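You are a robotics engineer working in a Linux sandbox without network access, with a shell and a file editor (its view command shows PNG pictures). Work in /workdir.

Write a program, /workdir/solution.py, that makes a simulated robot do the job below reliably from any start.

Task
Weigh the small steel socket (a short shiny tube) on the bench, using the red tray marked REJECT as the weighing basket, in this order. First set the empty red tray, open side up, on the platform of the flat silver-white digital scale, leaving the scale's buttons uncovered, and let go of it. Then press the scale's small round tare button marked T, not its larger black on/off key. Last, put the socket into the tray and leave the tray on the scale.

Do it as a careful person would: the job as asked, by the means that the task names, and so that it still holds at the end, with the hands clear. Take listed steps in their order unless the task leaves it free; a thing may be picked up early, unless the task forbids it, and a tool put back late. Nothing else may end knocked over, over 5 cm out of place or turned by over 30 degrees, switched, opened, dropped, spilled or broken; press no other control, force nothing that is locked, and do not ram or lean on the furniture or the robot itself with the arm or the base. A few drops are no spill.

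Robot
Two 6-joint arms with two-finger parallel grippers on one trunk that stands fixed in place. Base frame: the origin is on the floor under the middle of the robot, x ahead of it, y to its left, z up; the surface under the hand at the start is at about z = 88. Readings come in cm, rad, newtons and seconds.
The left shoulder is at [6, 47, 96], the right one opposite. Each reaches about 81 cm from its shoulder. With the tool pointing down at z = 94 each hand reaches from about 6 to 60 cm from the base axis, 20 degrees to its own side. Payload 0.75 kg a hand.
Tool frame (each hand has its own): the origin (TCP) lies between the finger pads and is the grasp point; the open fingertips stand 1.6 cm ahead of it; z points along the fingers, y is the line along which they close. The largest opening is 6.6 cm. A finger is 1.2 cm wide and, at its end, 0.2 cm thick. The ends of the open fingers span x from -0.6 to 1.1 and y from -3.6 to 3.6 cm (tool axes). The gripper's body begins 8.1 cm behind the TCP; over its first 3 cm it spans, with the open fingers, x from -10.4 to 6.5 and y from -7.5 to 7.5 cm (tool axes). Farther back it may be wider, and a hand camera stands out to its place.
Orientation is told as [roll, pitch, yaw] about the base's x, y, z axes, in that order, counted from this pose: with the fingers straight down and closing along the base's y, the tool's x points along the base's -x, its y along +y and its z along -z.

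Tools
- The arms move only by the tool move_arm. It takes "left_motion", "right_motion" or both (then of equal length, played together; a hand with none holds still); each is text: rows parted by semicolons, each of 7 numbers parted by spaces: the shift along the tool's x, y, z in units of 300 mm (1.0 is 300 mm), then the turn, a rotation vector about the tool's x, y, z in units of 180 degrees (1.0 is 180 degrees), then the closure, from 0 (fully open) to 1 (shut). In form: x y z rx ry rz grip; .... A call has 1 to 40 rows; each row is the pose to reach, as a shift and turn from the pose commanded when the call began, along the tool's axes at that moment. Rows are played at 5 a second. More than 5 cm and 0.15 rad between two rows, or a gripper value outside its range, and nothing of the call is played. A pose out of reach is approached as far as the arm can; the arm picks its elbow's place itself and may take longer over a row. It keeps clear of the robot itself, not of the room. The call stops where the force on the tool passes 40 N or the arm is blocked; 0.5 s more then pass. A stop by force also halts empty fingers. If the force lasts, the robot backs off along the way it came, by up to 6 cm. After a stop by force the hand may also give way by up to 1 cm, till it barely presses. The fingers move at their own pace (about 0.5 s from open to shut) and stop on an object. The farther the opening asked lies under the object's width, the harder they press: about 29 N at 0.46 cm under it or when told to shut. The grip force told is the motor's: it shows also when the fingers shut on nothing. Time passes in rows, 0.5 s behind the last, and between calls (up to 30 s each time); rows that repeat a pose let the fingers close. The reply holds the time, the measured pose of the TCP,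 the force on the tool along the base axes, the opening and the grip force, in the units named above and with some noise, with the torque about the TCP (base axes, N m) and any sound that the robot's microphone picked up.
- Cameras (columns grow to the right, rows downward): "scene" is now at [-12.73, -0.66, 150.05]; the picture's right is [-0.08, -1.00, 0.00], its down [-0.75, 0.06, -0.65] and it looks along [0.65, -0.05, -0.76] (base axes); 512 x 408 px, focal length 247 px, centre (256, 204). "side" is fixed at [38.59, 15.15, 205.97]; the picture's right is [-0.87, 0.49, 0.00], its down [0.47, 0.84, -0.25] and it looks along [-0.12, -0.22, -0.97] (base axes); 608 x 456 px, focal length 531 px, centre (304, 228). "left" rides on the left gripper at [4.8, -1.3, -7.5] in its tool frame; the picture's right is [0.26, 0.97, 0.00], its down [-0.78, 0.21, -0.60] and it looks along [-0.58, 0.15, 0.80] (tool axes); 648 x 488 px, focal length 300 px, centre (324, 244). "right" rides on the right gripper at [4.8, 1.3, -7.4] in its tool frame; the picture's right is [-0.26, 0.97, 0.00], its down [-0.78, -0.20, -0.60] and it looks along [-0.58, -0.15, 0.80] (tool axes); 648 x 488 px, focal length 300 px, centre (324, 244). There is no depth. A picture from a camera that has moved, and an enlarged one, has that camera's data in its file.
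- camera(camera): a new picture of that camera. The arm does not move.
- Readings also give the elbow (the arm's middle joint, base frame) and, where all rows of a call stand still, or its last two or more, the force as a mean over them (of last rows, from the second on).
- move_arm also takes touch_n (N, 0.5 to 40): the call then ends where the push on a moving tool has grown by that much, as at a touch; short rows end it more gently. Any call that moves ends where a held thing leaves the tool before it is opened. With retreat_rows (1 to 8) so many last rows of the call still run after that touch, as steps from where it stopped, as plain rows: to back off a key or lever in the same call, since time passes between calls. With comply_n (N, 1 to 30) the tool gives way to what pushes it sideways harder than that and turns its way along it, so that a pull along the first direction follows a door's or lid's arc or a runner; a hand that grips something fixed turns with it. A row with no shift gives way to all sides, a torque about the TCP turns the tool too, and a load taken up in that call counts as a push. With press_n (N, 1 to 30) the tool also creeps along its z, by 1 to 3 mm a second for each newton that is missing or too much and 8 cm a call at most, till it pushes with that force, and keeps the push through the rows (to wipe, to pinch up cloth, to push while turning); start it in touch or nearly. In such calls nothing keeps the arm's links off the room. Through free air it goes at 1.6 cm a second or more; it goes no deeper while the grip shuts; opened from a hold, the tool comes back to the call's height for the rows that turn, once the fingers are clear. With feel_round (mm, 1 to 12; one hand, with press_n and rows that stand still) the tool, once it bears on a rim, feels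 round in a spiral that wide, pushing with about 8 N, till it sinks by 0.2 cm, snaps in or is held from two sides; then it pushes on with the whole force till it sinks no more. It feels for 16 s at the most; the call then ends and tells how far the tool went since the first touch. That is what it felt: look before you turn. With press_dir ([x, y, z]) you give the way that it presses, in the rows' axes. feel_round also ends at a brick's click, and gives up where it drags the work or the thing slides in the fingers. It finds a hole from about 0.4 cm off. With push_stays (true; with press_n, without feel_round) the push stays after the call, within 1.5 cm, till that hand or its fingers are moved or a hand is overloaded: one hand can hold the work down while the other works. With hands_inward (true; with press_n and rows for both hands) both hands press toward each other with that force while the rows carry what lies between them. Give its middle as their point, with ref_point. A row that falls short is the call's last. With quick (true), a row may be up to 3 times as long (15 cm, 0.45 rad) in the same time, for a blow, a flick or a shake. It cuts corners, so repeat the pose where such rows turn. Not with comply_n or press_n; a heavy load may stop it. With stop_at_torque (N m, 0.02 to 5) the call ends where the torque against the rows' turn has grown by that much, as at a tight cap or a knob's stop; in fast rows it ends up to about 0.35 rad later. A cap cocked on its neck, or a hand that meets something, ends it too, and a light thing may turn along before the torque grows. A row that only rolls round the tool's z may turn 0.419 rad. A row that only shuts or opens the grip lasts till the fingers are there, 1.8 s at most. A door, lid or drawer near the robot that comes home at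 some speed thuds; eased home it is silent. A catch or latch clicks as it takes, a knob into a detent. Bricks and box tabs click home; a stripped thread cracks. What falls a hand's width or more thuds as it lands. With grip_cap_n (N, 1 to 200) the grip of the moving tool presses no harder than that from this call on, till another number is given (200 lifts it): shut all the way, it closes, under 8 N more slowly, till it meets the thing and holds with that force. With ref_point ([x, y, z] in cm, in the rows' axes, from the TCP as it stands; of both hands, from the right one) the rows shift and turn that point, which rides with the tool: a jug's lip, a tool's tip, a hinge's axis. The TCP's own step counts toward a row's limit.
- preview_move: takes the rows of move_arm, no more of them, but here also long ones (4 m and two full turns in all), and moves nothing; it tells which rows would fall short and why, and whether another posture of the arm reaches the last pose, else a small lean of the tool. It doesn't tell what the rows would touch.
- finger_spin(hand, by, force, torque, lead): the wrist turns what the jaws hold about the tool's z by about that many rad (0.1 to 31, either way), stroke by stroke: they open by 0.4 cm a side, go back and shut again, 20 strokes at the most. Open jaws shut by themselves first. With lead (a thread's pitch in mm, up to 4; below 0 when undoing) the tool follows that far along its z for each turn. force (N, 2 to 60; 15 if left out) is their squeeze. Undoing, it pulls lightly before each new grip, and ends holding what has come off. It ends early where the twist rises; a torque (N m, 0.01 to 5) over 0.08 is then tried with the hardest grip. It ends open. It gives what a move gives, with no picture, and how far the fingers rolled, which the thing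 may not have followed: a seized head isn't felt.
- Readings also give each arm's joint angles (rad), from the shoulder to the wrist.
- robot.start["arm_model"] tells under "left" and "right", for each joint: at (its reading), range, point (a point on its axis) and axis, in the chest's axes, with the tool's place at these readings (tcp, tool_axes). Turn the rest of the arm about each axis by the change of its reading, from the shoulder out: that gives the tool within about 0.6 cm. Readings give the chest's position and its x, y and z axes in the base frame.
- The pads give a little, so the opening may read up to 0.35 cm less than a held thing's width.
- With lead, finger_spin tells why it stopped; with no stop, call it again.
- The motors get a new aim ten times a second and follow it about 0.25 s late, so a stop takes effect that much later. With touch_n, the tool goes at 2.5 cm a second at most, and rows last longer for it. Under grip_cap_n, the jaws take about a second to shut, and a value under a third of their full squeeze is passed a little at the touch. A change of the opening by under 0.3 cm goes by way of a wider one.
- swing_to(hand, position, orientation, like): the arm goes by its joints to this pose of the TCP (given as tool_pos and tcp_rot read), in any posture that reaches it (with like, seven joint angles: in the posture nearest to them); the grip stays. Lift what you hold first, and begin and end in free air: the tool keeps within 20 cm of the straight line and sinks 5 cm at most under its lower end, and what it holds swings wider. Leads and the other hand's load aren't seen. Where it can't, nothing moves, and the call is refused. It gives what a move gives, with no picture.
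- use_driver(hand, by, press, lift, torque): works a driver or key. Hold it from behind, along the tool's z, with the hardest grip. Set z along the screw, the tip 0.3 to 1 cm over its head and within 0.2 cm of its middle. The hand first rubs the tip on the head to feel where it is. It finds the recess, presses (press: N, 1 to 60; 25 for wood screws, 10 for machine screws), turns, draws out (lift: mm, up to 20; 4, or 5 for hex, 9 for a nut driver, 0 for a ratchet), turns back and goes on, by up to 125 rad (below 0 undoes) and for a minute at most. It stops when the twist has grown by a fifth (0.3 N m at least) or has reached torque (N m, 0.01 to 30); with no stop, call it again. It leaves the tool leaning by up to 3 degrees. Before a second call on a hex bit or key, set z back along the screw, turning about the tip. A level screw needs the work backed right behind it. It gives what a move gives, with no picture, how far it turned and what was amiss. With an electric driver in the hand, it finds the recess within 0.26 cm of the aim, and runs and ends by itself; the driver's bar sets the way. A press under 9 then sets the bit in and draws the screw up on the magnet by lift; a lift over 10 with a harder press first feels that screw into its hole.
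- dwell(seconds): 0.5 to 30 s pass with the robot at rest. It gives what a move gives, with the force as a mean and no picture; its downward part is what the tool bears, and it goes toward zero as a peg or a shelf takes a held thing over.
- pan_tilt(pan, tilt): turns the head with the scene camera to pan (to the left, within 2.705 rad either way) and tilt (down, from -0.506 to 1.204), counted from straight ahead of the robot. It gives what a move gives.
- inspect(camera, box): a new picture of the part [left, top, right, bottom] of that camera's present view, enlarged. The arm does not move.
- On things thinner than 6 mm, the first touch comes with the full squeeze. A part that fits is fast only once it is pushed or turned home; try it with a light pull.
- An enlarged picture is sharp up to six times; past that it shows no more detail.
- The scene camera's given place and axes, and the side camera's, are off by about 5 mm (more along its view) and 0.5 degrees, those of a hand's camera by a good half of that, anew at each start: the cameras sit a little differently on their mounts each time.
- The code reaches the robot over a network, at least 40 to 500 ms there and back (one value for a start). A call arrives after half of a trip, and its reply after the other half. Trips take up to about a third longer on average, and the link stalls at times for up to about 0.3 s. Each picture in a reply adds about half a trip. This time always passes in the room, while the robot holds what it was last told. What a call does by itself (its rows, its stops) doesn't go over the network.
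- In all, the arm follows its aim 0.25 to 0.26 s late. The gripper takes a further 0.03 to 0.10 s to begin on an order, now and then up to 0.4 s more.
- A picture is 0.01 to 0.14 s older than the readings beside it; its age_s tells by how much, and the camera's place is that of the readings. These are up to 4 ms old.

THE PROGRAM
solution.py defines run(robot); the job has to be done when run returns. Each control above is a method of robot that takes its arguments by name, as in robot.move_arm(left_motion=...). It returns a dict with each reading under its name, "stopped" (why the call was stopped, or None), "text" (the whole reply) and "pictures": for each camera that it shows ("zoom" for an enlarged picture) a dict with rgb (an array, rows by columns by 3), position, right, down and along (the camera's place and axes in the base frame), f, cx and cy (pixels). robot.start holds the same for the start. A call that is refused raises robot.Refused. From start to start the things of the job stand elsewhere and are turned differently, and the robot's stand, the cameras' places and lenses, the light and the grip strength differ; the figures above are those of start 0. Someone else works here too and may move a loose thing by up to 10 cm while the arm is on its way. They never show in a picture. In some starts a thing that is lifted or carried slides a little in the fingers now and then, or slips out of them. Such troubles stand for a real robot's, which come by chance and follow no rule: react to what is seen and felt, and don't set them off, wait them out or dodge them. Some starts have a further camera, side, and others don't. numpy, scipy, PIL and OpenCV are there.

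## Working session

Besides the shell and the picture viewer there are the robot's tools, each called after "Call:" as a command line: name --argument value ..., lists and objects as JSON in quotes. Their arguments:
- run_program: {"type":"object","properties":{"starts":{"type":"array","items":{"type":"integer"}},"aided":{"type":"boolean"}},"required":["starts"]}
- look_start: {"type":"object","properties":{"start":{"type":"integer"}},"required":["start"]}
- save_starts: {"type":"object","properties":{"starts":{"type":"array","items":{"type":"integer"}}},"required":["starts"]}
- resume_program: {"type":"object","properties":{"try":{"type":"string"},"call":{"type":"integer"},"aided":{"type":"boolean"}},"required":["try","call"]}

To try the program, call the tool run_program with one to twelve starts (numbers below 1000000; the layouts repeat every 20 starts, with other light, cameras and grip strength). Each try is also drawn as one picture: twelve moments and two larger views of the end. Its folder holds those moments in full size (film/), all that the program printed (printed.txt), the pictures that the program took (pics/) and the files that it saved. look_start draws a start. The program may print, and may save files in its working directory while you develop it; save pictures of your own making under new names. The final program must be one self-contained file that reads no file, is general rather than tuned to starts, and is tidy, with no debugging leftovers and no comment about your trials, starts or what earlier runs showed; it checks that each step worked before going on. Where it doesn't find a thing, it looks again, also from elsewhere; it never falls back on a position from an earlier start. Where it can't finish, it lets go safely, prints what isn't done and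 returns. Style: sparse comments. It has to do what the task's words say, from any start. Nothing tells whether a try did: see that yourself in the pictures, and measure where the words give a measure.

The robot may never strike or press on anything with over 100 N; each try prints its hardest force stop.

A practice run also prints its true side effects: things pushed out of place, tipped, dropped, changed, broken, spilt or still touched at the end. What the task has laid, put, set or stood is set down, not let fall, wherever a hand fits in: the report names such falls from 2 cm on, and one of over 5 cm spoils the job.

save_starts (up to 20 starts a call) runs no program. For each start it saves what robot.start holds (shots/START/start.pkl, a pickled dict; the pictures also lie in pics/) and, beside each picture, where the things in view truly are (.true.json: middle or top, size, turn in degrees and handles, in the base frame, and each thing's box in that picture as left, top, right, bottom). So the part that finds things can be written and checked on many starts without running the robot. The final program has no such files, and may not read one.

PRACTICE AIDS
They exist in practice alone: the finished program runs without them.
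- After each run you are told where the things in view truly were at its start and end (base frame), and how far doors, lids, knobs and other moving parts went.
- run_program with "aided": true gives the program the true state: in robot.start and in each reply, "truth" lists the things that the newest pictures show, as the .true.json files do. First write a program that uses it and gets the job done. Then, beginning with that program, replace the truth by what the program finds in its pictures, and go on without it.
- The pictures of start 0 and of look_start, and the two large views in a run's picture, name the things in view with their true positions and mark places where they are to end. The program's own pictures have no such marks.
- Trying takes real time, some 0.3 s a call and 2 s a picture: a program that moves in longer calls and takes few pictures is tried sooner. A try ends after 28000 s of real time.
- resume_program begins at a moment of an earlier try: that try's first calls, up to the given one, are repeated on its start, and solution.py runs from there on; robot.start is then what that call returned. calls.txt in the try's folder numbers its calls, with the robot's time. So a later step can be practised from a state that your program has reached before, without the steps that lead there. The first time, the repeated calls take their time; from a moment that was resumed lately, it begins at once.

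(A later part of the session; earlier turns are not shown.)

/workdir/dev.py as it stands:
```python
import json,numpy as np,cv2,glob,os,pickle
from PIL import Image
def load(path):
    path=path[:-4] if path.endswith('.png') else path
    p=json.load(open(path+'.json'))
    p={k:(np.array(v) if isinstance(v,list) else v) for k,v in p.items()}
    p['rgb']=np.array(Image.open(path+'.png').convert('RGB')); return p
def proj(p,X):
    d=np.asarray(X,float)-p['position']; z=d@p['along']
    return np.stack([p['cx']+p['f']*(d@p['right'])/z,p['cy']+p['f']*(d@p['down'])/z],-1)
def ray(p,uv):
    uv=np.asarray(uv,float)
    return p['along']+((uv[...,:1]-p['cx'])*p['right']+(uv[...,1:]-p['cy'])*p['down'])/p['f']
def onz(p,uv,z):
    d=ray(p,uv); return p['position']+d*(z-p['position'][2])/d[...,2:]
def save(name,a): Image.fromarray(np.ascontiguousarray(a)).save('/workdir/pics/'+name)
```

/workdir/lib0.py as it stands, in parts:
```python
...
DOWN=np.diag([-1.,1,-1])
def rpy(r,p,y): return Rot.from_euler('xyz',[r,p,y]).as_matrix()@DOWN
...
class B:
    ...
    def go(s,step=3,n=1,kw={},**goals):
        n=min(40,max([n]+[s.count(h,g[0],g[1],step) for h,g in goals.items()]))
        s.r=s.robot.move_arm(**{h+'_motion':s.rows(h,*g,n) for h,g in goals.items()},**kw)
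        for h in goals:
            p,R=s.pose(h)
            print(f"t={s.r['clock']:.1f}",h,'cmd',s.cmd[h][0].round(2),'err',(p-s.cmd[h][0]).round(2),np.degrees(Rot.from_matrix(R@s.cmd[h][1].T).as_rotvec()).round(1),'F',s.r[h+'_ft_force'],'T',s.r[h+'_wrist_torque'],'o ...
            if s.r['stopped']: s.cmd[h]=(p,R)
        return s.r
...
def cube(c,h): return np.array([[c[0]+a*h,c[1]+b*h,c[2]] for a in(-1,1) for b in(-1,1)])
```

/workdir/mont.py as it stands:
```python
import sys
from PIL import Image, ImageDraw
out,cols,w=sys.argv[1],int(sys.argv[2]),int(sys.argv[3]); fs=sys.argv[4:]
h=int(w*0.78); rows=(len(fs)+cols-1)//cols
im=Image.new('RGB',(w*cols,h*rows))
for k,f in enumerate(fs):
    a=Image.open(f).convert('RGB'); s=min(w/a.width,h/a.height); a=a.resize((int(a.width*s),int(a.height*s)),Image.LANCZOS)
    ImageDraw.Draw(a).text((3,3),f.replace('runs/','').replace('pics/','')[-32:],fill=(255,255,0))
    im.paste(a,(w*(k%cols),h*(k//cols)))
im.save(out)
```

Call:
run_program --starts '[0]' --aided true

```text
start 0: the program ran to its end; ended at 31 s after 42 calls; force stops 3, the hardest at 60 N; side effects: none; picture: runs/003_start0/film.png
truly, at the start (base frame, cm): parts tray middle [35.5, 21.1, 90.5], turned 3.0 degrees; parts scale pan top [34.5, -17.5, 89.8], turned -90.0 degrees; parts scale tare button middle [21.6, -25.3, 89.9], slid to -0.0 (shut 0.0, open 0.2); socket middle [42.2, -51.7, 89.4], turned -105.0 degrees; tester power switch middle [47.4, 39.2, 90.8], turned to 40.0 degrees (shut -40.0, open 40.0); parts scale middle [32.7, -17.5, 88.9], turned -90.0 degrees; scale power key middle [21.6, -9.7, 90.1], slid to -0.0 (shut 0.0, open 0.3); leak test button middle [52.2, 23.0, 94.4], slid to -0.0 (shut 0.0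, open 0.3); tester reset button middle [52.2, 18.0, 94.4], slid to -0.0 (shut 0.0, open 0.3); calibration pallet middle [62.8, -32.5, 95.3], turned -90.0 degrees; leak tester lid middle [70.9, 27.0, 98.9], turned to -0.0 degrees (shut 0.0, open 100.0); lid latch middle [60.0, 13.8, 101.2], turned to 0.0 degrees (shut 0.0, open 95.0)
truly, at the end (base frame, cm): parts tray middle [35.5, 21.1, 90.5], turned 3.0 degrees; parts scale pan top [34.5, -17.4, 89.8], turned -90.0 degrees; parts scale tare button middle [21.6, -25.2, 89.9], slid to -0.0 (shut 0.0, open 0.2); socket middle [42.2, -51.7, 89.4], turned -105.0 degrees; parts scale middle [32.7, -17.4, 88.9], turned -90.0 degrees; scale power key middle [21.6, -9.6, 90.1], slid to -0.0 (shut 0.0, open 0.3); tester power switch middle [47.4, 39.2, 90.8], turned to 40.0 degrees (shut -40.0, open 40.0); leak test button middle [52.2, 23.0, 94.4], slid to -0.0 (shut 0.0, open 0.3); tester reset button middle [52.2, 18.0, 94.4], slid to -0.0 (shut 0.0, open 0.3); calibration pallet middle [62.8, -32.5, 95.3], turned -90.0 degrees
truly, parts that move: parts scale tare button slides from 0 (shut) to 2 (open) mm: -0 at the start, -0 to 1.9 on the way, -0 at the end; tester power switch turns from -40 (shut) to 40 (open) degrees: 40 at the start, 40 to 40 on the way, 40 at the end; scale power key slides from 0 (shut) to 3 (open) mm: -0 at the start, -0 to -0 on the way, -0 at the end; leak test button slides from 0 (shut) to 3 (open) mm: -0 at the start, -0 to -0 on the way, -0 at the end; tester reset button slides from 0 (shut) to 3 (open) mm: -0 at the start, -0 to -0 on the way, -0 at the end; leak tester lid turns from 0 (shut) to 100 (open) degrees: -0 at the start, -0 to -0 on the way, -0 at the end; lid latch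 turns from 0 (shut) to 95 (open) degrees: 0 at the start, 0 to 0 on the way, 0 at the end; probe plunger slides from 0 (shut) to 60 (open) mm: -0 at the start, -0 to -0 on the way, -0 at the end
0, [21.6, -9.7, 90.1], None)]
t=25.6 right cmd [ 21.28 -25.3   90.27] err [0.14 0.27 1.57] [ 1.2 -1.4  0.3] F [0.3, -1.7, 1.7] T [0.0, 0.09, -0.05] open 0.0 0.2 stopped in row 1 (right hand): the force on the tool passed its limit at 47 N (the readings are from after the stop); the commanded pose is now the measured one []
[('parts scale pan', None, None, None), ('parts scale tare button', 0.12, [21.6, -25.2, 89.8], None), ('parts scale', None, [32.7, -17.4, 88.9], 0), ('scale power key', -0.0, [21.6, -9.6, 90.1], None)]
t=27.0 right cmd [ 21.28 -25.3   89.87] err [0.14 0.25 1.91] [ 1.4 -1.4  0.6] F [-2.4, -3.5, 0.2] T [0.24, 0.04, -0.01] open 0.0 0.0 stopped in row 1 (right hand): the force on the tool passed its limit at 60 N (the readings are from after the stop); the commanded pose is now the measured one []
[('parts scale pan', None, None, None), ('parts scale tare button', 0.17, [21.6, -25.2, 89.7], None), ('parts scale', None, [32.7, -17.4, 88.9], 0), ('scale power key', -0.0, [21.6, -9.6, 90.1], None)]
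t=28.3 right cmd [ 21.28 -25.3   89.47] err [0.18 0.37 2.33] [ 2.  -1.   0.3] F [0.4, 0.1, -0.2] T [0.13, 0.11, -0.04] open 0.02 0.2 stopped in row 1 (right hand): the force on the tool passed its limit at 49 N (the readings are from after the stop); the commanded pose is now the measured one []
[('parts scale pan', None, None, None), ('parts scale tare button', 0.19, [21.6, -25.2, 89.7], None), ('parts scale', None, [32.7, -17.4, 88.9], 0), ('scale power key', -0.0, [21.6, -9.6, 90.1], None)]
t=30.2 right cmd [ 21.28 -25.3   99.67] err [ 0.07 -0.19 -0.87] [-1.2 -0.1 -0.1] F [1.3, 1.5, -9.3] T [0.22, -0.18, -0.01] open 0.0 0.0 None []
clock: 30.2
left_tool_pos: [30.17, 47.09, 111.9]
left_tcp_rot: [0.0, 0.009, 0.002]
left_ft_force: [-1.6, -1.0, -1.1]
left_wrist_torque: [0.03, -0.19, 0.04]
left_opening: 6.59
left_gripper_force: 0.0
left_joint angles: [-0.005, -0.363, 0.0, 1.744, 0.0, 1.772, -0.003]
left_elbow: [0.89, 47.01, 126.2]
right_tool_pos: [21.35, -25.49, 98.8]
right_tcp_rot: [-0.021, -0.202, 0.003]
right_ft_force: [1.3, 1.5, -9.3]
right_wrist_torque: [0.22, -0.18, -0.01]
right_opening: 0.0
right_gripper_force: 0.0
right_joint angles: [1.093, -0.335, 0.0, 2.173, -0.199, 1.234, 1.15]
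right_elbow: [4.08, -50.8, 126.31]
right joints allow a turn about the tool's z of: [1.92, -4.189]
chest position: [-0.01, -0.01, 95.98]
chest axes: [[1.0, 0.0, 0.0], [0.0, 1.0, 0.0], [0.0, 0.0, 1.0]]
head pan, tilt: [0.0, 0.901]
stops so far: 3, the hardest at 60 N
```

```bash
cd /workdir/runs/003_start0; cut -c1-220 printed.txt | head -28; ls pics/*.png | tr '\n' ' '; cd pics; python3 /workdir/mont.py /workdir/pics/m.png 3 512 $(ls *right.png | sed -n '2,5p') $(ls *zoom.png | sed -n 1p) $(ls *right.png | sed -n '7,8p;15p') $(ls *zoom.png | sed -n 3p)
```

```text
t=2.2 left cmd [ 30.  47. 112.] err [ 0.46  0.07 -0.11] [-0.   0.3  0.1] F [12.1, -0.3, 5.6] T [0.11, -0.39, 0.05] open 6.59 0.0 None []
t=2.2 right cmd [ 30. -47. 112.] err [ 0.43  0.05 -0.28] [ 0.2  0.6 -0. ] F [12.1, -0.1, 7.7] T [-0.1, -0.28, -0.05] open 6.59 0.0 None []
t=5.5 right cmd [ 42.2 -51.7 101.4] err [-0.53  0.2  -0.01] [ 0.5  0.2 -0. ] F [-12.4, 3.0, -3.3] T [-0.07, 0.33, -0.04] open 6.59 0.0 None []
t=6.8 right cmd [ 42.2 -51.7  96.4] err [0.05 0.04 0.41] [ 0.4 -0.7  0. ] F [0.7, -0.1, 6.0] T [-0.03, 0.27, 0.01] open 6.59 0.1 None []
t=7.8 right cmd [ 42.2 -51.7  93.4] err [ 0.14 -0.02  0.47] [ 0.4 -0.7  0.1] F [0.7, 1.1, 5.1] T [-0.02, 0.24, -0.01] open 6.59 0.1 None []
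t=9.1 right cmd [ 42.2 -51.7  90.2] err [ 0.15 -0.05  0.47] [ 0.5 -0.7 -0.1] F [1.0, -1.0, 5.9] T [-0.01, 0.28, 0.02] open 6.59 0.0 None []
t=11.2 right cmd [ 42.2 -51.7 104.4] err [ 0.03  0.09 -1.36] [0.9 1.6 0.3] F [1.1, 1.3, -7.2] T [-0.01, -0.27, 0.0] open 6.59 0.0 None []
t=14.3 right cmd [ 21.28 -25.3  101.67] err [ 0.05 -0.5   0.3 ] [ 0.  -0.2  0. ] F [-5.2, -10.1, -4.4] T [-0.24, 0.17, -0.08] open 6.59 0.0 None []
t=16.0 right cmd [ 21.28 -25.3   96.67] err [0.1  0.02 0.61] [ 0.6 -0.7 -0.1] F [1.1, -0.2, 7.1] T [-0.21, 0.22, -0.05] open 0.0 22.4 None []
t=17.6 right cmd [ 21.28 -25.3   93.17] err [0.12 0.1  0.52] [ 0.6 -0.6 -0.1] F [1.3, 0.0, 7.3] T [-0.24, 0.2, -0.07] open 0.0 22.8 None []
t=18.9 right cmd [ 21.28 -25.3   92.67] err [0.06 0.12 0.53] [ 0.6 -0.7  0. ] F [0.7, 0.5, 7.1] T [-0.24, 0.17, -0.09] open 0.0 22.6 None []
[('parts scale pan', None, None, None), ('parts scale tare button', -0.0, [21.6, -25.3, 89.9], None), ('parts scale', None, [32.7, -17.5, 88.9], 0), ('scale power key', -0.0, [21.6, -9.7, 90.1], None)]
t=20.0 right cmd [ 21.28 -25.3   92.27] err [0.05 0.15 0.47] [ 0.7 -0.7 -0.1] F [0.6, -0.5, 6.9] T [-0.27, 0.19, -0.11] open 0.0 22.9 None []
[('parts scale pan', None, None, None), ('parts scale tare button', -0.0, [21.6, -25.3, 89.9], None), ('parts scale', None, [32.7, -17.5, 88.9], 0), ('scale power key', -0.0, [21.6, -9.7, 90.1], None)]
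t=21.1 right cmd [ 21.28 -25.3   91.87] err [0.05 0.12 0.54] [ 0.6 -0.7  0. ] F [1.1, -0.1, 6.9] T [-0.29, 0.19, -0.07] open 0.0 22.5 None []
[('parts scale pan', None, None, None), ('parts scale tare button', -0.0, [21.6, -25.3, 89.9], None), ('parts scale', None, [32.7, -17.5, 88.9], 0), ('scale power key', -0.0, [21.6, -9.7, 90.1], None)]
t=22.2 right cmd [ 21.28 -25.3   91.47] err [0.06 0.17 0.52] [ 0.6 -0.7 -0.1] F [0.6, -0.5, 7.0] T [-0.27, 0.18, -0.08] open 0.0 22.1 None []
[('parts scale pan', None, None, None), ('parts scale tare button', -0.0, [21.6, -25.3, 89.9], None), ('parts scale', None, [32.7, -17.5, 88.9], 0), ('scale power key', -0.0, [21.6, -9.7, 90.1], None)]
t=23.3 right cmd [ 21.28 -25.3   91.07] err [0.06 0.14 0.7 ] [ 0.7 -0.9  0. ] F [-1.9, 0.2, 18.6] T [-0.42, 0.4, -0.1] open 0.0 22.9 None []
clock: 23.3
left_tool_pos: [30.18, 47.09, 111.89]
left_tcp_rot: [0.0, 0.009, 0.002]
left_ft_force: [4.7, -0.2, 1.3]
left_wrist_torque: [0.02, -0.12, 0.03]
left_opening: 6.59
left_gripper_force: 0.1
left_joint angles: [-0.005, -0.363, 0.0, 1.744, 0.0, 1.772, -0.003]
left_elbow: [0.89, 47.01, 126.2]
pics/000_left.png pics/000_right.png pics/000_scene.png pics/000_side.png pics/003_scene.png pics/005_right.png pics/007_right.png pics/009_right.png pics/012_right.png pics/013_zoom.png pics/017_right.png pics/019_right.png pics/021_right.png pics/022_zoom.png pics/024_right.png pics/027_right.png pics/029_right.png pics/031_right.png pics/033_right.png pics/035_right.png pics/038_right.png pics/040_right.png pics/042_right.png pics/043_zoom.png pics/045_right.png pics/046_zoom.png 
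```

View /workdir/pics/m.png

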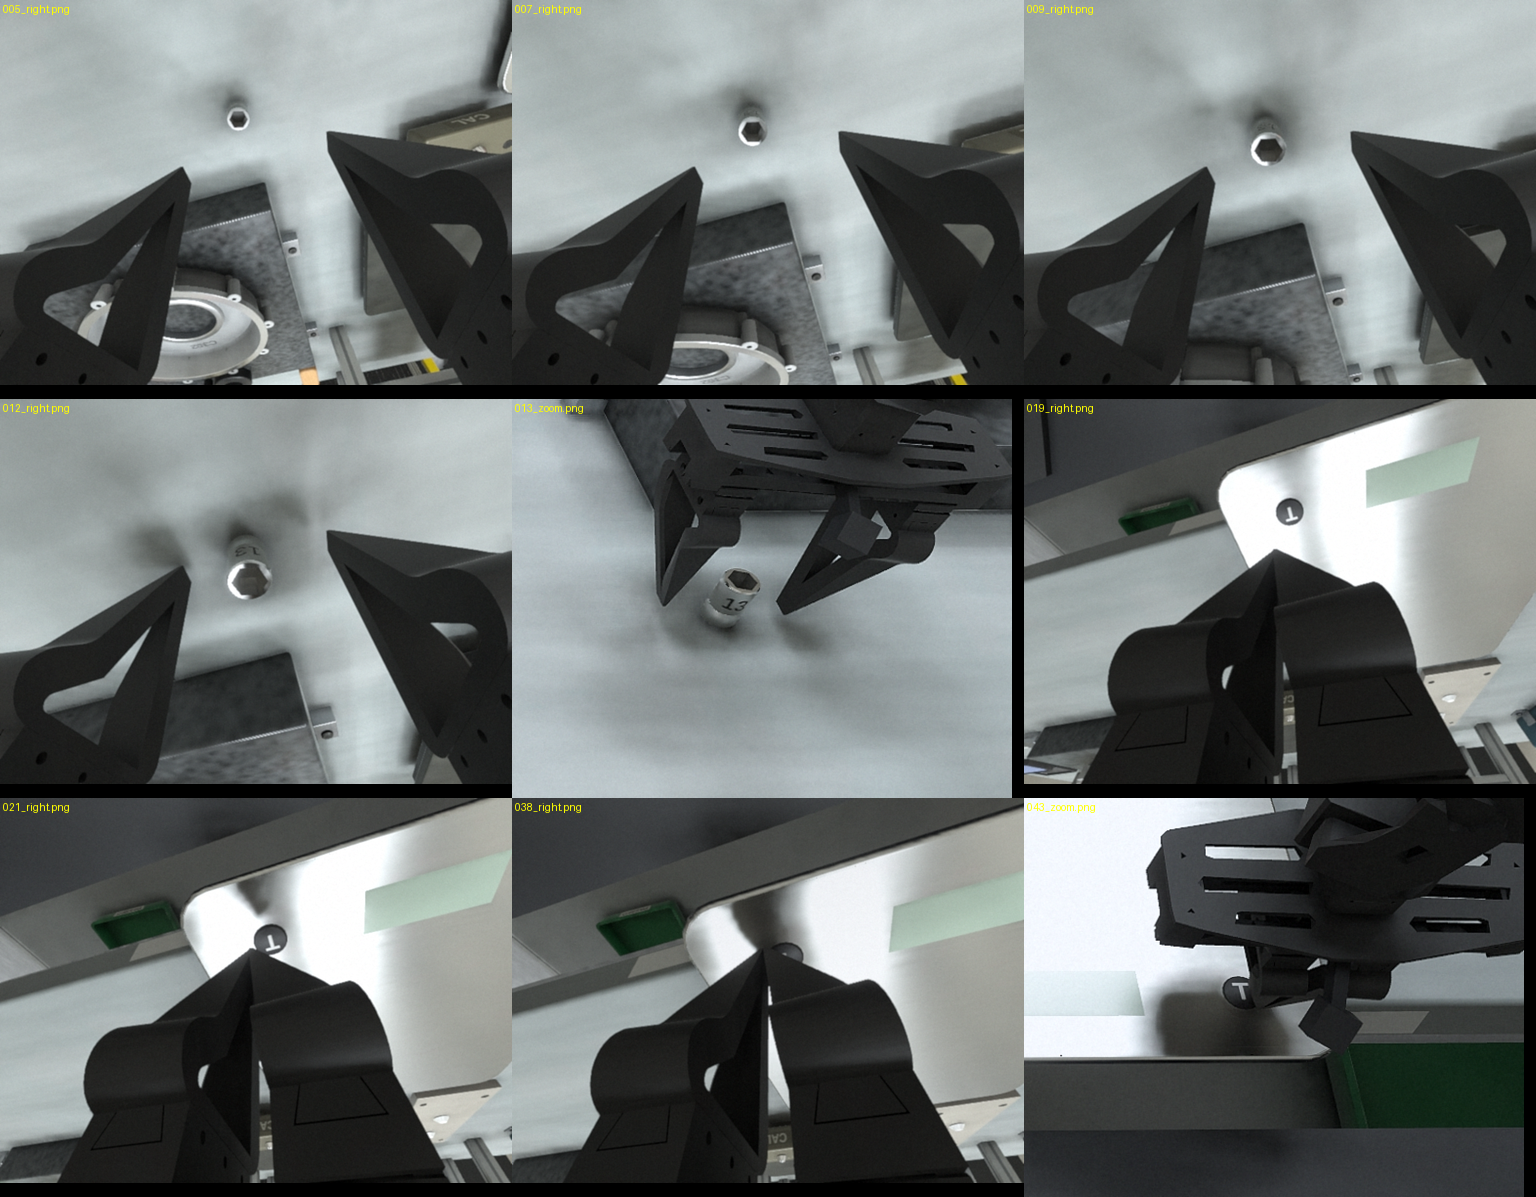

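```bash
cd /workdir/runs/003_start0; grep -n -i -E "sound|hear|click|beep" printed.txt | cut -c1-250; grep -E "^t=2[3-5]|^\[\(" printed.txt | sed -n '5,9p' | cut -c1-250
cd /workdir; python3 -c "
from dev import *
a=load('runs/003_start0/pics/012_right')['rgb'][130:300,190:480]
b=load('runs/003_start0/pics/021_right')['rgb'][130:300,190:480]
c=load('runs/003_start0/pics/007_right')['rgb'][110:280,190:480]
d=load('runs/003_start0/pics/038_right')['rgb'][130:300,190:480]
g=lambda x:(255*(x/255.)**0.6).astype('uint8')
save('m.png',cv2.resize(g(np.vstack([np.hstack([a,b]),np.hstack([c,d])])),None,fx=2.4,fy=2.4,interpolation=cv2.INTER_CUBIC))
"
```

```text
41:heard: click
t=23.3 right cmd [ 21.28 -25.3   91.07] err [0.06 0.14 0.7 ] [ 0.7 -0.9  0. ] F [-1.9, 0.2, 18.6] T [-0.42, 0.4, -0.1] open 0.0 22.9 None []
[('parts scale pan', None, None, None), ('parts scale tare button', 0.15, [21.6, -25.3, 89.8], None), ('parts scale', None, [32.7, -17.5, 88.9], 0), ('scale power key', -0.0, [21.6, -9.7, 90.1], None)]
t=24.3 right cmd [ 21.28 -25.3   90.67] err [0.09 0.16 1.09] [ 0.8 -0.9  0.2] F [-4.6, -1.9, 31.4] T [-0.64, 0.65, -0.19] open 0.0 22.9 None []
[('parts scale pan', None, None, None), ('parts scale tare button', 0.16, [21.6, -25.3, 89.7], None), ('parts scale', None, [32.7, -17.5, 88.9], 0), ('scale power key', -0.0, [21.6, -9.7, 90.1], None)]
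t=25.6 right cmd [ 21.28 -25.3   90.27] err [0.14 0.27 1.57] [ 1.2 -1.4  0.3] F [0.3, -1.7, 1.7] T [0.0, 0.09, -0.05] open 0.0 0.2 stopped in row 1 (right hand): the force on the tool passed its limit at 47 N (the readings are from after the stop); t
```

View /workdir/pics/m.png

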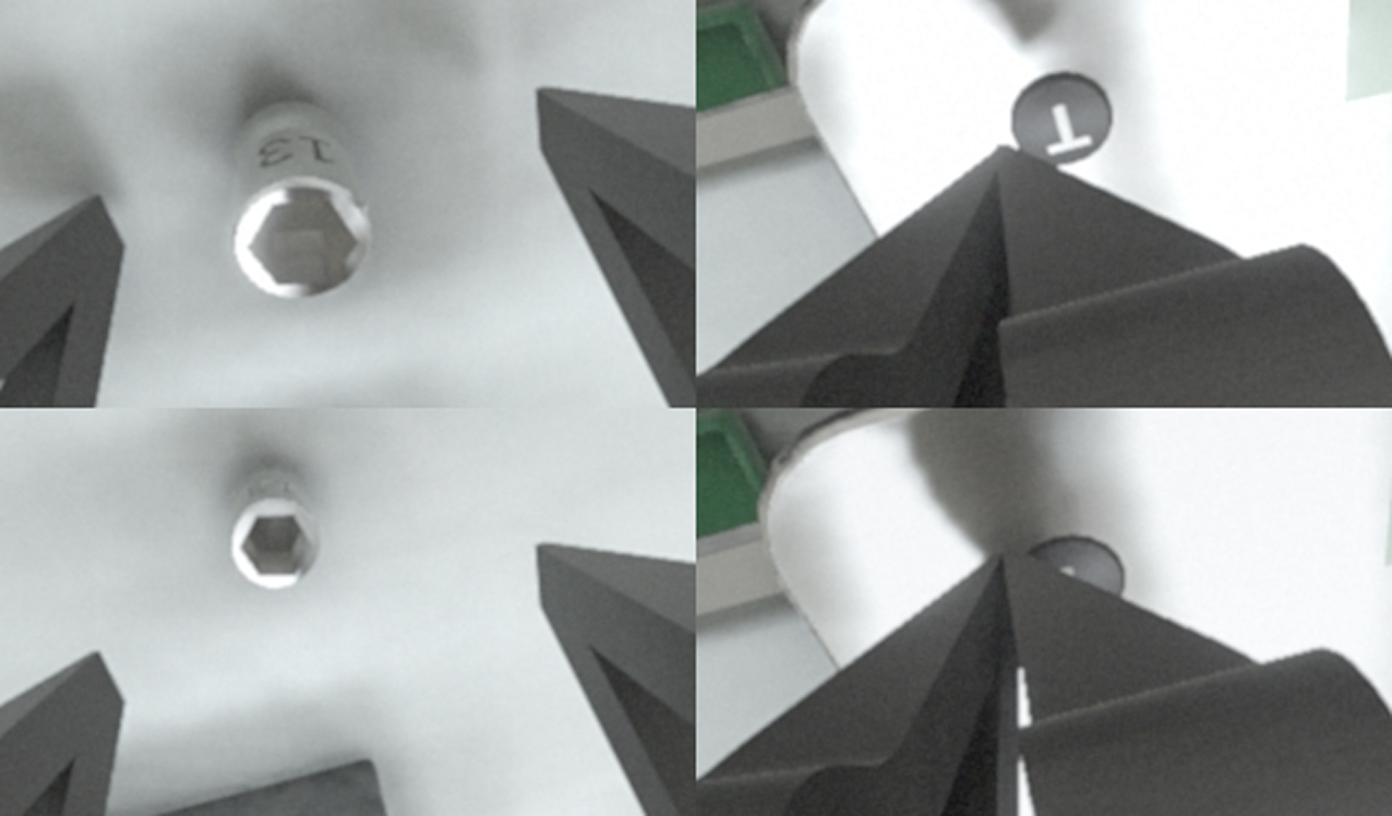

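```bash
cd /workdir; cat > solution.py <<'E'
import sys; sys.path.insert(0,'/workdir')
from lib0 import *
LOG=[]
def run(robot):
    try: job(robot)
    finally: pickle.dump(LOG,open('log.pkl','wb'))
def job(robot):
    b=B(robot); known={}
    def note(tag,r):
        for t in r['truth']: known[t['name']]=t
        for p in r['pictures'].values(): LOG.append((tag,p,dict(known),{k:v for k,v in r.items() if k not in('pictures','truth','text')}))
        return r
    cam=lambda tag,c: note(tag,robot.camera(camera=c))
    zoom=lambda tag,pts: note(tag,b.zoom(pic,pts,m=0))
    r=b.go(left=([28,50,112],DOWN,0),right=([26,-55,114],DOWN,0))
    r=robot.pan_tilt(pan=0,tilt=0.9)
    r=cam('wide','scene'); pic=r['pictures']['scene']
    tray=known['parts tray']; c=np.array(tray['centre']); sc=np.array(known['parts scale']['centre'])
    zoom('tray',cube(c,18)); zoom('scale',cube(sc,17))
    for y in(-28,-52): zoom('bench',cube([41,y,88],20))
    zoom('socket',cube(known['socket']['centre'],5))
    yaw=np.radians((tray['yaw']+45)%90-45)
    g=c+12.1*np.array([-np.sin(yaw),np.cos(yaw),0]); g[2]=91.3
    R=rpy(0,-0.45,yaw)
    b.go(left=(g+[0,0,12],R,0)); b.go(left=(g+[0,0,5],R,0)); cam('tray_hover','left'); zoom('tray_hover_scene',cube(c,19))
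    c=np.array(known['parts tray']['centre']); yaw=np.radians((known['parts tray']['yaw']+45)%90-45)
    g=c+12.1*np.array([-np.sin(yaw),np.cos(yaw),0]); g[2]=91.3; R=rpy(0,-0.45,yaw)
    b.go(left=(g+[0,0,5],R,0))
    b.go(left=(g-[0,0,.5],R,0),step=1.5); cam('tray_down','left')
    b.go(left=(g-[0,0,.5],R,1),n=4)
    b.go(left=(g+[-1,0,5],rpy(-0.12,-0.45,yaw),1),step=0.8)
    zoom('tray_held',cube(c+[0,0,4],20)); t=known['parts tray']; print('held',t)
    goal=sc+[3.8,2.8,0]; g2=np.array([goal[0],goal[1]+12.1,96.6]); R2=rpy(-0.12,-0.45,0)
    b.go(left=([sc[0]+2,sc[1]+27,96.6],R2,1),step=1.5)
    b.go(left=(g2,R2,1),step=1.5)
    zoom('tray_over',cube(goal+[0,0,4],20)); t=known['parts tray']; print('over',t)
    g2[:2]+=goal[:2]-t['centre'][:2]; g2[2]+=92.3-t['centre'][2]-1.8
    r=b.go(left=(g2,R2,1),step=0.5,kw=dict(touch_n=22))
    zoom('tray_set',cube(goal+[0,0,4],20)); print('set',known['parts tray'])
    p=b.cmd['left'][0]
    b.go(left=(p,R2,0),n=4); b.go(left=(p+[-3,2,10],R2,0)); b.go(left=([28,50,112],DOWN,0))
    zoom('tray_placed',cube(goal+[0,0,2],20)); print('placed',known['parts tray'])
    T=np.array(known['parts scale tare button']['handles'][0]); R=rpy(0,-0.26,0); tip=R@[0.3,0,1.6]
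    b.go(right=(T-tip+[0,0,14],R,0)); b.go(right=(T-tip+[0,0,6],R,0)); cam('T_open','right')
    b.go(right=(T-tip+[0,0,3.5],R,1),n=4); cam('T_far','right')
    b.go(right=(T-tip+[0,0,1.3],R,1),n=2); cam('T_near','right')
    r=b.go(right=(T-tip-[0,0,1.8],R,1),step=0.3,kw=dict(touch_n=10)); print([l for l in r['text'].split('\n') if 'heard' in l],r.get('heard')); cam('T_on','right')
    b.go(right=(T-tip+[0,0,14],R,1))
    s=np.array(known['socket']['centre']); R=rpy(0,0,np.radians(60 if abs(s[1]-sc[1])<19 else 0))
    b.go(right=(s+[0,0,16],R,0)); b.go(right=(s+[0,0,9],R,0)); cam('s_high','right')
    s=np.array(known['socket']['centre'])
    b.go(right=(s+[0,0,4.5],R,0.25)); cam('s_mid','right')
    b.go(right=(s+[0,0,0.5],R,0.25),step=1); cam('s_low','right')
    b.go(right=(s+[0,0,0.5],R,1),n=4); cam('s_grip','right')
    b.go(right=(s+[0,0,11],R,1),step=2)
    g=goal+[-2,-3,0]; g[2]=s[2]+11
    b.go(right=(g,R,1)); cam('s_over','right')
    g[2]=s[2]+0.5+2.1-1
    b.go(right=(g+[0,0,2.5],R,1))
    b.go(right=(g,R,1),step=0.3,kw=dict(touch_n=5)); cam('s_set','right'); print(known['socket'])
    p=b.cmd['right'][0]
    b.go(right=(p,R,0.2),n=4); b.go(right=(p+[0,0,12],R,0.2)); cam('s_left','right'); b.go(right=([26,-55,114],DOWN,0))
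    zoom('end',cube(goal+[0,0,2],20)); print(known['socket'],known['parts tray'])
E
```

```text
(no output)
```

Call:
run_program --starts '[2,11,13]' --aided true

```text
start 2: the program crashed; ended at 4 s after 3 calls; force stops 0; side effects: none; picture: runs/004_start2/film.png
truly, at the start (base frame, cm): parts tray middle [39.1, 14.1, 90.5], turned -161.0 degrees; parts scale pan top [39.5, -17.5, 89.8], turned -90.0 degrees; parts scale tare button middle [26.6, -25.3, 89.9], slid to -0.0 (shut 0.0, open 0.2); socket middle [38.8, -48.4, 89.4], turned -142.0 degrees; tester power switch middle [52.4, 39.2, 90.8], turned to 40.0 degrees (shut -40.0, open 40.0); parts scale middle [37.7, -17.5, 88.9], turned -90.0 degrees; leak test button middle [57.2, 23.0, 94.4], slid to -0.0 (shut 0.0, open 0.3); scale power key middle [26.6, -9.7, 90.1], slid to -0.0 (shut 0.0, open 0.3); calibration pallet middle [67.8, -32.5, 95.3], turned -90.0 degrees; tester reset button middle [57.2, 18.0, 94.4], slid to -0.0 (shut 0.0, open 0.3); lid latch middle [65.0, 13.8, 101.2], turned to 0.0 degrees (shut 0.0, open 95.0); leak tester lid middle [75.9, 27.0, 98.9], turned to -0.0 degrees (shut 0.0, open 100.0)
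truly, at the end (base frame, cm): parts tray middle [39.1, 14.1, 90.5], turned -161.0 degrees; parts scale pan top [39.5, -17.5, 89.8], turned -90.0 degrees; parts scale tare button middle [26.6, -25.3, 89.9], slid to -0.0 (shut 0.0, open 0.2); socket middle [38.8, -48.4, 89.4], turned -142.0 degrees; tester power switch middle [52.4, 39.2, 90.8], turned to 40.0 degrees (shut -40.0, open 40.0); leak test button middle [57.2, 23.0, 94.4], slid to -0.0 (shut 0.0, open 0.3)
truly, parts that move: parts scale tare button slides from 0 (shut) to 2 (open) mm: -0 at the start, -0 to -0 on the way, -0 at the end; tester power switch turns from -40 (shut) to 40 (open) degrees: 40 at the start, 40 to 40 on the way, 40 at the end; leak test button slides from 0 (shut) to 3 (open) mm: -0 at the start, -0 to -0 on the way, -0 at the end; scale power key slides from 0 (shut) to 3 (open) mm: -0 at the start, -0 to -0 on the way, -0 at the end; tester reset button slides from 0 (shut) to 3 (open) mm: -0 at the start, -0 to -0 on the way, -0 at the end; lid latch turns from 0 (shut) to 95 (open) degrees: 0 at the start, 0 to 0 on the way, 0 at the end; leak tester lid turns from 0 (shut) to 100 (open) degrees: -0 at the start, -0 to -0 on the way, -0 at the end
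t=2.3 left cmd [ 28.  50. 112.] err [ 0.4   0.1  -0.09] [0.  0.1 0. ] F [12.1, 0.2, 7.5] T [0.2, -0.39, 0.05] open 6.6 0.1 None []
t=2.3 right cmd [ 26. -55. 114.] err [ 0.36 -0.08 -0.12] [ 0.4 -0.2  0.3] F [9.6, -2.6, 8.3] T [-0.21, -0.28, -0.03] open 6.6 0.2 None []
Traceback (most recent call last):
  File "solution.py", line 5, in run
    try: job(robot)
         ~~~^^^^^^^
  File "solution.py", line 18, in job
    tray=known['parts tray']; c=np.array(tray['centre']); sc=np.array(known['parts scale']['centre'])
                                                                      ~~~~~^^^^^^^^^^^^^^^
KeyError: 'parts scale'

start 11: the program crashed; ended at 5 s after 3 calls; force stops 0; side effects: none; picture: runs/004_start11/film.png
truly, at the start (base frame, cm): parts tray middle [36.7, 13.2, 90.5], turned -93.0 degrees; parts scale pan top [39.5, -17.5, 89.8], turned -90.0 degrees; parts scale tare button middle [26.6, -25.3, 89.9], slid to -0.0 (shut 0.0, open 0.2); socket middle [38.3, -32.5, 89.4], turned -149.0 degrees; scale power key middle [26.6, -9.7, 90.1], slid to -0.0 (shut 0.0, open 0.3); parts scale middle [37.7, -17.5, 88.9], turned -90.0 degrees; tester reset button middle [57.2, 18.0, 94.4], slid to -0.0 (shut 0.0, open 0.3); leak test button middle [57.2, 23.0, 94.4], slid to -0.0 (shut 0.0, open 0.3); lid latch middle [65.0, 13.8, 101.2], turned to 0.0 degrees (shut 0.0, open 95.0); calibration pallet middle [67.8, -32.5, 95.3], turned -90.0 degrees
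truly, at the end (base frame, cm): parts tray middle [36.7, 13.2, 90.5], turned -93.0 degrees; parts scale pan top [39.5, -17.5, 89.8], turned -90.0 degrees; parts scale tare button middle [26.6, -25.3, 89.9], slid to -0.0 (shut 0.0, open 0.2); socket middle [38.3, -32.5, 89.4], turned -149.0 degrees; tester power switch middle [52.4, 39.2, 90.8], turned to 40.0 degrees (shut -40.0, open 40.0); leak test button middle [57.2, 23.0, 94.4], slid to -0.0 (shut 0.0, open 0.3)
truly, parts that move: parts scale tare button slides from 0 (shut) to 2 (open) mm: -0 at the start, -0 to -0 on the way, -0 at the end; scale power key slides from 0 (shut) to 3 (open) mm: -0 at the start, -0 to -0 on the way, -0 at the end; tester reset button slides from 0 (shut) to 3 (open) mm: -0 at the start, -0 to -0 on the way, -0 at the end; leak test button slides from 0 (shut) to 3 (open) mm: -0 at the start, -0 to -0 on the way, -0 at the end; lid latch turns from 0 (shut) to 95 (open) degrees: 0 at the start, 0 to 0 on the way, 0 at the end; tester power switch turns from -40 (shut) to 40 (open) degrees: 40 at the start, 40 to 40 on the way, 40 at the end
t=3.8 left cmd [ 28.  50. 112.] err [-0.15  0.25 -0.28] [-1.  0.  0.] F [7.8, 0.5, 5.1] T [0.08, -0.12, 0.03] open 6.59 0.1 None []
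t=3.8 right cmd [ 26. -55. 114.] err [ 0.11  0.07 -0.17] [ 0.7  0.2 -0.1] F [6.1, -1.4, 7.3] T [0.02, 0.41, -0.02] open 6.59 0.2 None []
Traceback (most recent call last):
  File "solution.py", line 5, in run
    try: job(robot)
         ~~~^^^^^^^
  File "solution.py", line 18, in job
    tray=known['parts tray']; c=np.array(tray['centre']); sc=np.array(known['parts scale']['centre'])
                                                                      ~~~~~^^^^^^^^^^^^^^^
KeyError: 'parts scale'

start 13: the program crashed; ended at 5 s after 3 calls; force stops 0; side effects: none; picture: runs/004_start13/film.png
truly, at the start (base frame, cm): parts tray middle [40.4, 17.5, 90.5], turned -85.0 degrees; parts scale pan top [39.5, -12.5, 89.8], turned -90.0 degrees; parts scale tare button middle [26.6, -20.3, 89.9], slid to -0.0 (shut 0.0, open 0.2); socket middle [50.1, -32.2, 89.4], turned -12.0 degrees; scale power key middle [26.6, -4.7, 90.1], slid to -0.0 (shut 0.0, open 0.3); parts scale middle [37.7, -12.5, 88.9], turned -90.0 degrees; tester reset button middle [57.2, 23.0, 94.4], slid to -0.0 (shut 0.0, open 0.3); leak test button middle [57.2, 28.0, 94.4], slid to -0.0 (shut 0.0, open 0.3); lid latch middle [65.0, 18.8, 101.2], turned to 0.0 degrees (shut 0.0, open 95.0)
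truly, at the end (base frame, cm): parts tray middle [40.4, 17.5, 90.5], turned -85.0 degrees; parts scale pan top [39.5, -12.5, 89.8], turned -90.0 degrees; parts scale tare button middle [26.6, -20.3, 89.9], slid to -0.0 (shut 0.0, open 0.2); socket middle [50.1, -32.2, 89.4], turned -12.0 degrees; tester power switch middle [52.4, 44.2, 90.8], turned to 40.0 degrees (shut -40.0, open 40.0); leak test button middle [57.2, 28.0, 94.4], slid to -0.0 (shut 0.0, open 0.3); tester reset button middle [57.2, 23.0, 94.4], slid to -0.0 (shut 0.0, open 0.3)
truly, parts that move: parts scale tare button slides from 0 (shut) to 2 (open) mm: -0 at the start, -0 to -0 on the way, -0 at the end; scale power key slides from 0 (shut) to 3 (open) mm: -0 at the start, -0 to -0 on the way, -0 at the end; tester reset button slides from 0 (shut) to 3 (open) mm: -0 at the start, -0 to -0 on the way, -0 at the end; leak test button slides from 0 (shut) to 3 (open) mm: -0 at the start, -0 to -0 on the way, -0 at the end; lid latch turns from 0 (shut) to 95 (open) degrees: 0 at the start, 0 to 0 on the way, 0 at the end; tester power switch turns from -40 (shut) to 40 (open) degrees: 40 at the start, 40 to 40 on the way, 40 at the end
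t=3.6 left cmd [ 28.  50. 112.] err [ 0.07  0.11 -0.21] [-1.1  0.1 -0.1] F [5.5, 0.7, 4.5] T [0.11, -0.02, 0.07] open 6.6 0.0 None []
t=3.6 right cmd [ 26. -55. 114.] err [-0.19  0.04 -0.16] [ 0.9 -0.2  0. ] F [-0.6, 0.7, 0.4] T [0.02, 0.28, -0.03] open 6.6 0.1 None []
Traceback (most recent call last):
  File "solution.py", line 5, in run
    try: job(robot)
         ~~~^^^^^^^
  File "solution.py", line 18, in job
    tray=known['parts tray']; c=np.array(tray['centre']); sc=np.array(known['parts scale']['centre'])
                                                                      ~~~~~^^^^^^^^^^^^^^^
KeyError: 'parts scale'
```

```bash
cd /workdir; ls runs/004_start2 runs/004_start2/pics; python3 -c "
import pickle
L=pickle.load(open('runs/004_start2/log.pkl','rb')); print(L[0][2].keys(), L[0][3]['head pan, tilt'])"; python3 mont.py pics/m.png 2 512 runs/004_start2/pics/003_scene.png runs/004_start13/pics/003_scene.png
```

```text
runs/004_start2:
calls.txt
film
film.png
log.pkl
pics
printed.txt
solution.py

runs/004_start2/pics:
000_left.json
000_left.png
000_right.json
000_right.png
000_scene.json
000_scene.png
000_side.json
000_side.png
003_scene.json
003_scene.pngTraceback (most recent call last):
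  File "<string>", line 3, in <module>
    L=pickle.load(open('runs/004_start2/log.pkl','rb')); print(L[0][2].keys(), L[0][3]['head pan, tilt'])
                                                                               ~~~~~~~^^^^^^^^^^^^^^^^^^
KeyError: 'head pan, tilt'
```

View /workdir/pics/m.png

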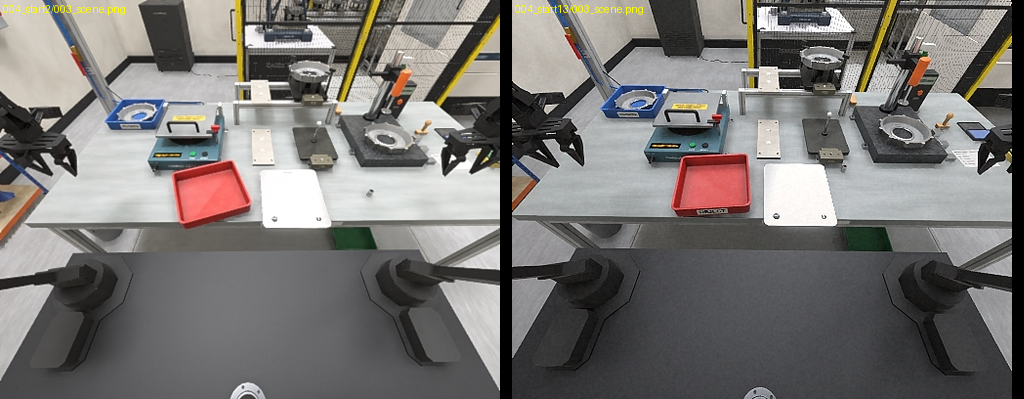

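```bash
cd /workdir; python3 - <<'E'
s=open('solution.py').read()
s=s.replace("b=B(robot); known={}","b=B(robot); known={t['name']:t for t in robot.start['truth']}")
s=s.replace("sc=np.array(known['parts scale']['centre'])","sc=np.array(known['parts scale pan']['top'])-[1.8,0,0.9]")
s=s.replace("    try: job(robot)\n","    sys.stdout=open('out.txt','w')\n    try: job(robot)\n").replace("finally: pickle","finally: sys.stdout.flush(); pickle")
s=s.replace("{k:v for k,v in r.items() if k not in('pictures','truth','text')}","{k:v for k,v in b.r.items() if k not in('pictures','truth','text')}")
open('solution.py','w').write(s)
E
```

```text
(no output)
```

Call:
run_program --starts '[2,11,13]' --aided true

```text
start 2: the program ran to its end; ended at 68 s after 57 calls; force stops 1, the hardest at 50 N; side effects: none; picture: runs/005_start2/film.png
truly, at the start (base frame, cm): parts tray middle [39.1, 14.1, 90.5], turned -161.0 degrees; parts scale pan top [39.5, -17.5, 89.8], turned -90.0 degrees; parts scale tare button middle [26.6, -25.3, 89.9], slid to -0.0 (shut 0.0, open 0.2); socket middle [38.8, -48.4, 89.4], turned -142.0 degrees; tester power switch middle [52.4, 39.2, 90.8], turned to 40.0 degrees (shut -40.0, open 40.0); parts scale middle [37.7, -17.5, 88.9], turned -90.0 degrees; leak test button middle [57.2, 23.0, 94.4], slid to -0.0 (shut 0.0, open 0.3); scale power key middle [26.6, -9.7, 90.1], slid to -0.0 (shut 0.0, open 0.3); calibration pallet middle [67.8, -32.5, 95.3], turned -90.0 degrees; tester reset button middle [57.2, 18.0, 94.4], slid to -0.0 (shut 0.0, open 0.3); lid latch middle [65.0, 13.8, 101.2], turned to 0.0 degrees (shut 0.0, open 95.0); leak tester lid middle [75.9, 27.0, 98.9], turned to -0.0 degrees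 (shut 0.0, open 100.0)
truly, at the end (base frame, cm): parts tray middle [41.5, -15.1, 92.3], turned 174.0 degrees; parts scale pan top [39.5, -17.5, 89.8], turned -90.0 degrees; parts scale tare button middle [26.6, -25.3, 89.9], slid to -0.0 (shut 0.0, open 0.2); socket middle [40.2, -18.2, 91.6], turned -143.0 degrees; tester power switch middle [52.4, 39.2, 90.8], turned to 40.0 degrees (shut -40.0, open 40.0); leak test button middle [57.2, 23.0, 94.4], slid to -0.0 (shut 0.0, open 0.3)
truly, parts that move: parts scale tare button slides from 0 (shut) to 2 (open) mm: -0 at the start, -0 to -0 on the way, -0 at the end; tester power switch turns from -40 (shut) to 40 (open) degrees: 40 at the start, 40 to 40 on the way, 40 at the end; leak test button slides from 0 (shut) to 3 (open) mm: -0 at the start, -0 to -0 on the way, -0 at the end; scale power key slides from 0 (shut) to 3 (open) mm: -0 at the start, -0 to -0 on the way, -0 at the end; tester reset button slides from 0 (shut) to 3 (open) mm: -0 at the start, -0 to -0 on the way, -0 at the end; lid latch turns from 0 (shut) to 95 (open) degrees: 0 at the start, 0 to 0 on the way, 0 at the end; leak tester lid turns from 0 (shut) to 100 (open) degrees: -0 at the start, -0 to -0 on the way, -0 at the end; probe plunger slides from 0 (shut) to 60 (open) mm: -0 at the start, -0 to -0 on the way, -0 at the end

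start 11: the program ran to its end; ended at 64 s after 57 calls; force stops 0; side effects: none; picture: runs/005_start11/film.png
truly, at the start (base frame, cm): parts tray middle [36.7, 13.2, 90.5], turned -93.0 degrees; parts scale pan top [39.5, -17.5, 89.8], turned -90.0 degrees; parts scale tare button middle [26.6, -25.3, 89.9], slid to -0.0 (shut 0.0, open 0.2); socket middle [38.3, -32.5, 89.4], turned -149.0 degrees; scale power key middle [26.6, -9.7, 90.1], slid to -0.0 (shut 0.0, open 0.3); parts scale middle [37.7, -17.5, 88.9], turned -90.0 degrees; tester reset button middle [57.2, 18.0, 94.4], slid to -0.0 (shut 0.0, open 0.3); leak test button middle [57.2, 23.0, 94.4], slid to -0.0 (shut 0.0, open 0.3); lid latch middle [65.0, 13.8, 101.2], turned to 0.0 degrees (shut 0.0, open 95.0); calibration pallet middle [67.8, -32.5, 95.3], turned -90.0 degrees
truly, at the end (base frame, cm): parts tray middle [41.4, -15.0, 92.3], turned -92.0 degrees; parts scale pan top [39.5, -17.5, 89.8], turned -90.0 degrees; parts scale tare button middle [26.6, -25.3, 89.9], slid to -0.0 (shut 0.0, open 0.2); socket middle [39.3, -17.7, 91.6], turned -149.0 degrees; tester power switch middle [52.4, 39.2, 90.8], turned to 40.0 degrees (shut -40.0, open 40.0); leak test button middle [57.2, 23.0, 94.4], slid to -0.0 (shut 0.0, open 0.3)
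truly, parts that move: parts scale tare button slides from 0 (shut) to 2 (open) mm: -0 at the start, -0 to 2 on the way, -0 at the end; scale power key slides from 0 (shut) to 3 (open) mm: -0 at the start, -0 to -0 on the way, -0 at the end; tester reset button slides from 0 (shut) to 3 (open) mm: -0 at the start, -0 to -0 on the way, -0 at the end; leak test button slides from 0 (shut) to 3 (open) mm: -0 at the start, -0 to -0 on the way, -0 at the end; lid latch turns from 0 (shut) to 95 (open) degrees: 0 at the start, 0 to 0 on the way, 0 at the end; tester power switch turns from -40 (shut) to 40 (open) degrees: 40 at the start, 40 to 40 on the way, 40 at the end; leak tester lid turns from 0 (shut) to 100 (open) degrees: -0 at the start, -0 to -0 on the way, -0 at the end

start 13: the program ran to its end; ended at 66 s after 57 calls; force stops 0; side effects: none; picture: runs/005_start13/film.png
truly, at the start (base frame, cm): parts tray middle [40.4, 17.5, 90.5], turned -85.0 degrees; parts scale pan top [39.5, -12.5, 89.8], turned -90.0 degrees; parts scale tare button middle [26.6, -20.3, 89.9], slid to -0.0 (shut 0.0, open 0.2); socket middle [50.1, -32.2, 89.4], turned -12.0 degrees; scale power key middle [26.6, -4.7, 90.1], slid to -0.0 (shut 0.0, open 0.3); parts scale middle [37.7, -12.5, 88.9], turned -90.0 degrees; tester reset button middle [57.2, 23.0, 94.4], slid to -0.0 (shut 0.0, open 0.3); leak test button middle [57.2, 28.0, 94.4], slid to -0.0 (shut 0.0, open 0.3); lid latch middle [65.0, 18.8, 101.2], turned to 0.0 degrees (shut 0.0, open 95.0)
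truly, at the end (base frame, cm): parts tray middle [41.9, -10.2, 92.3], turned -90.0 degrees; parts scale pan top [39.5, -12.5, 89.8], turned -90.0 degrees; parts scale tare button middle [26.6, -20.3, 89.9], slid to -0.0 (shut 0.0, open 0.2); socket middle [39.3, -11.8, 91.6], turned -8.0 degrees; tester power switch middle [52.4, 44.2, 90.8], turned to 40.0 degrees (shut -40.0, open 40.0); leak test button middle [57.2, 28.0, 94.4], slid to -0.0 (shut 0.0, open 0.3); tester reset button middle [57.2, 23.0, 94.4], slid to -0.0 (shut 0.0, open 0.3)
truly, parts that move: parts scale tare button slides from 0 (shut) to 2 (open) mm: -0 at the start, -0 to -0 on the way, -0 at the end; scale power key slides from 0 (shut) to 3 (open) mm: -0 at the start, -0 to -0 on the way, -0 at the end; tester reset button slides from 0 (shut) to 3 (open) mm: -0 at the start, -0 to -0 on the way, -0 at the end; leak test button slides from 0 (shut) to 3 (open) mm: -0 at the start, -0 to -0 on the way, -0 at the end; lid latch turns from 0 (shut) to 95 (open) degrees: 0 at the start, 0 to 0 on the way, 0 at the end; tester power switch turns from -40 (shut) to 40 (open) degrees: 40 at the start, 40 to 40 on the way, 40 at the end; leak tester lid turns from 0 (shut) to 100 (open) degrees: -0 at the start, -0 to -0 on the way, -0 at the end; probe plunger slides from 0 (shut) to 60 (open) mm: -0 at the start, -0 to -0 on the way, -0 at the end
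```

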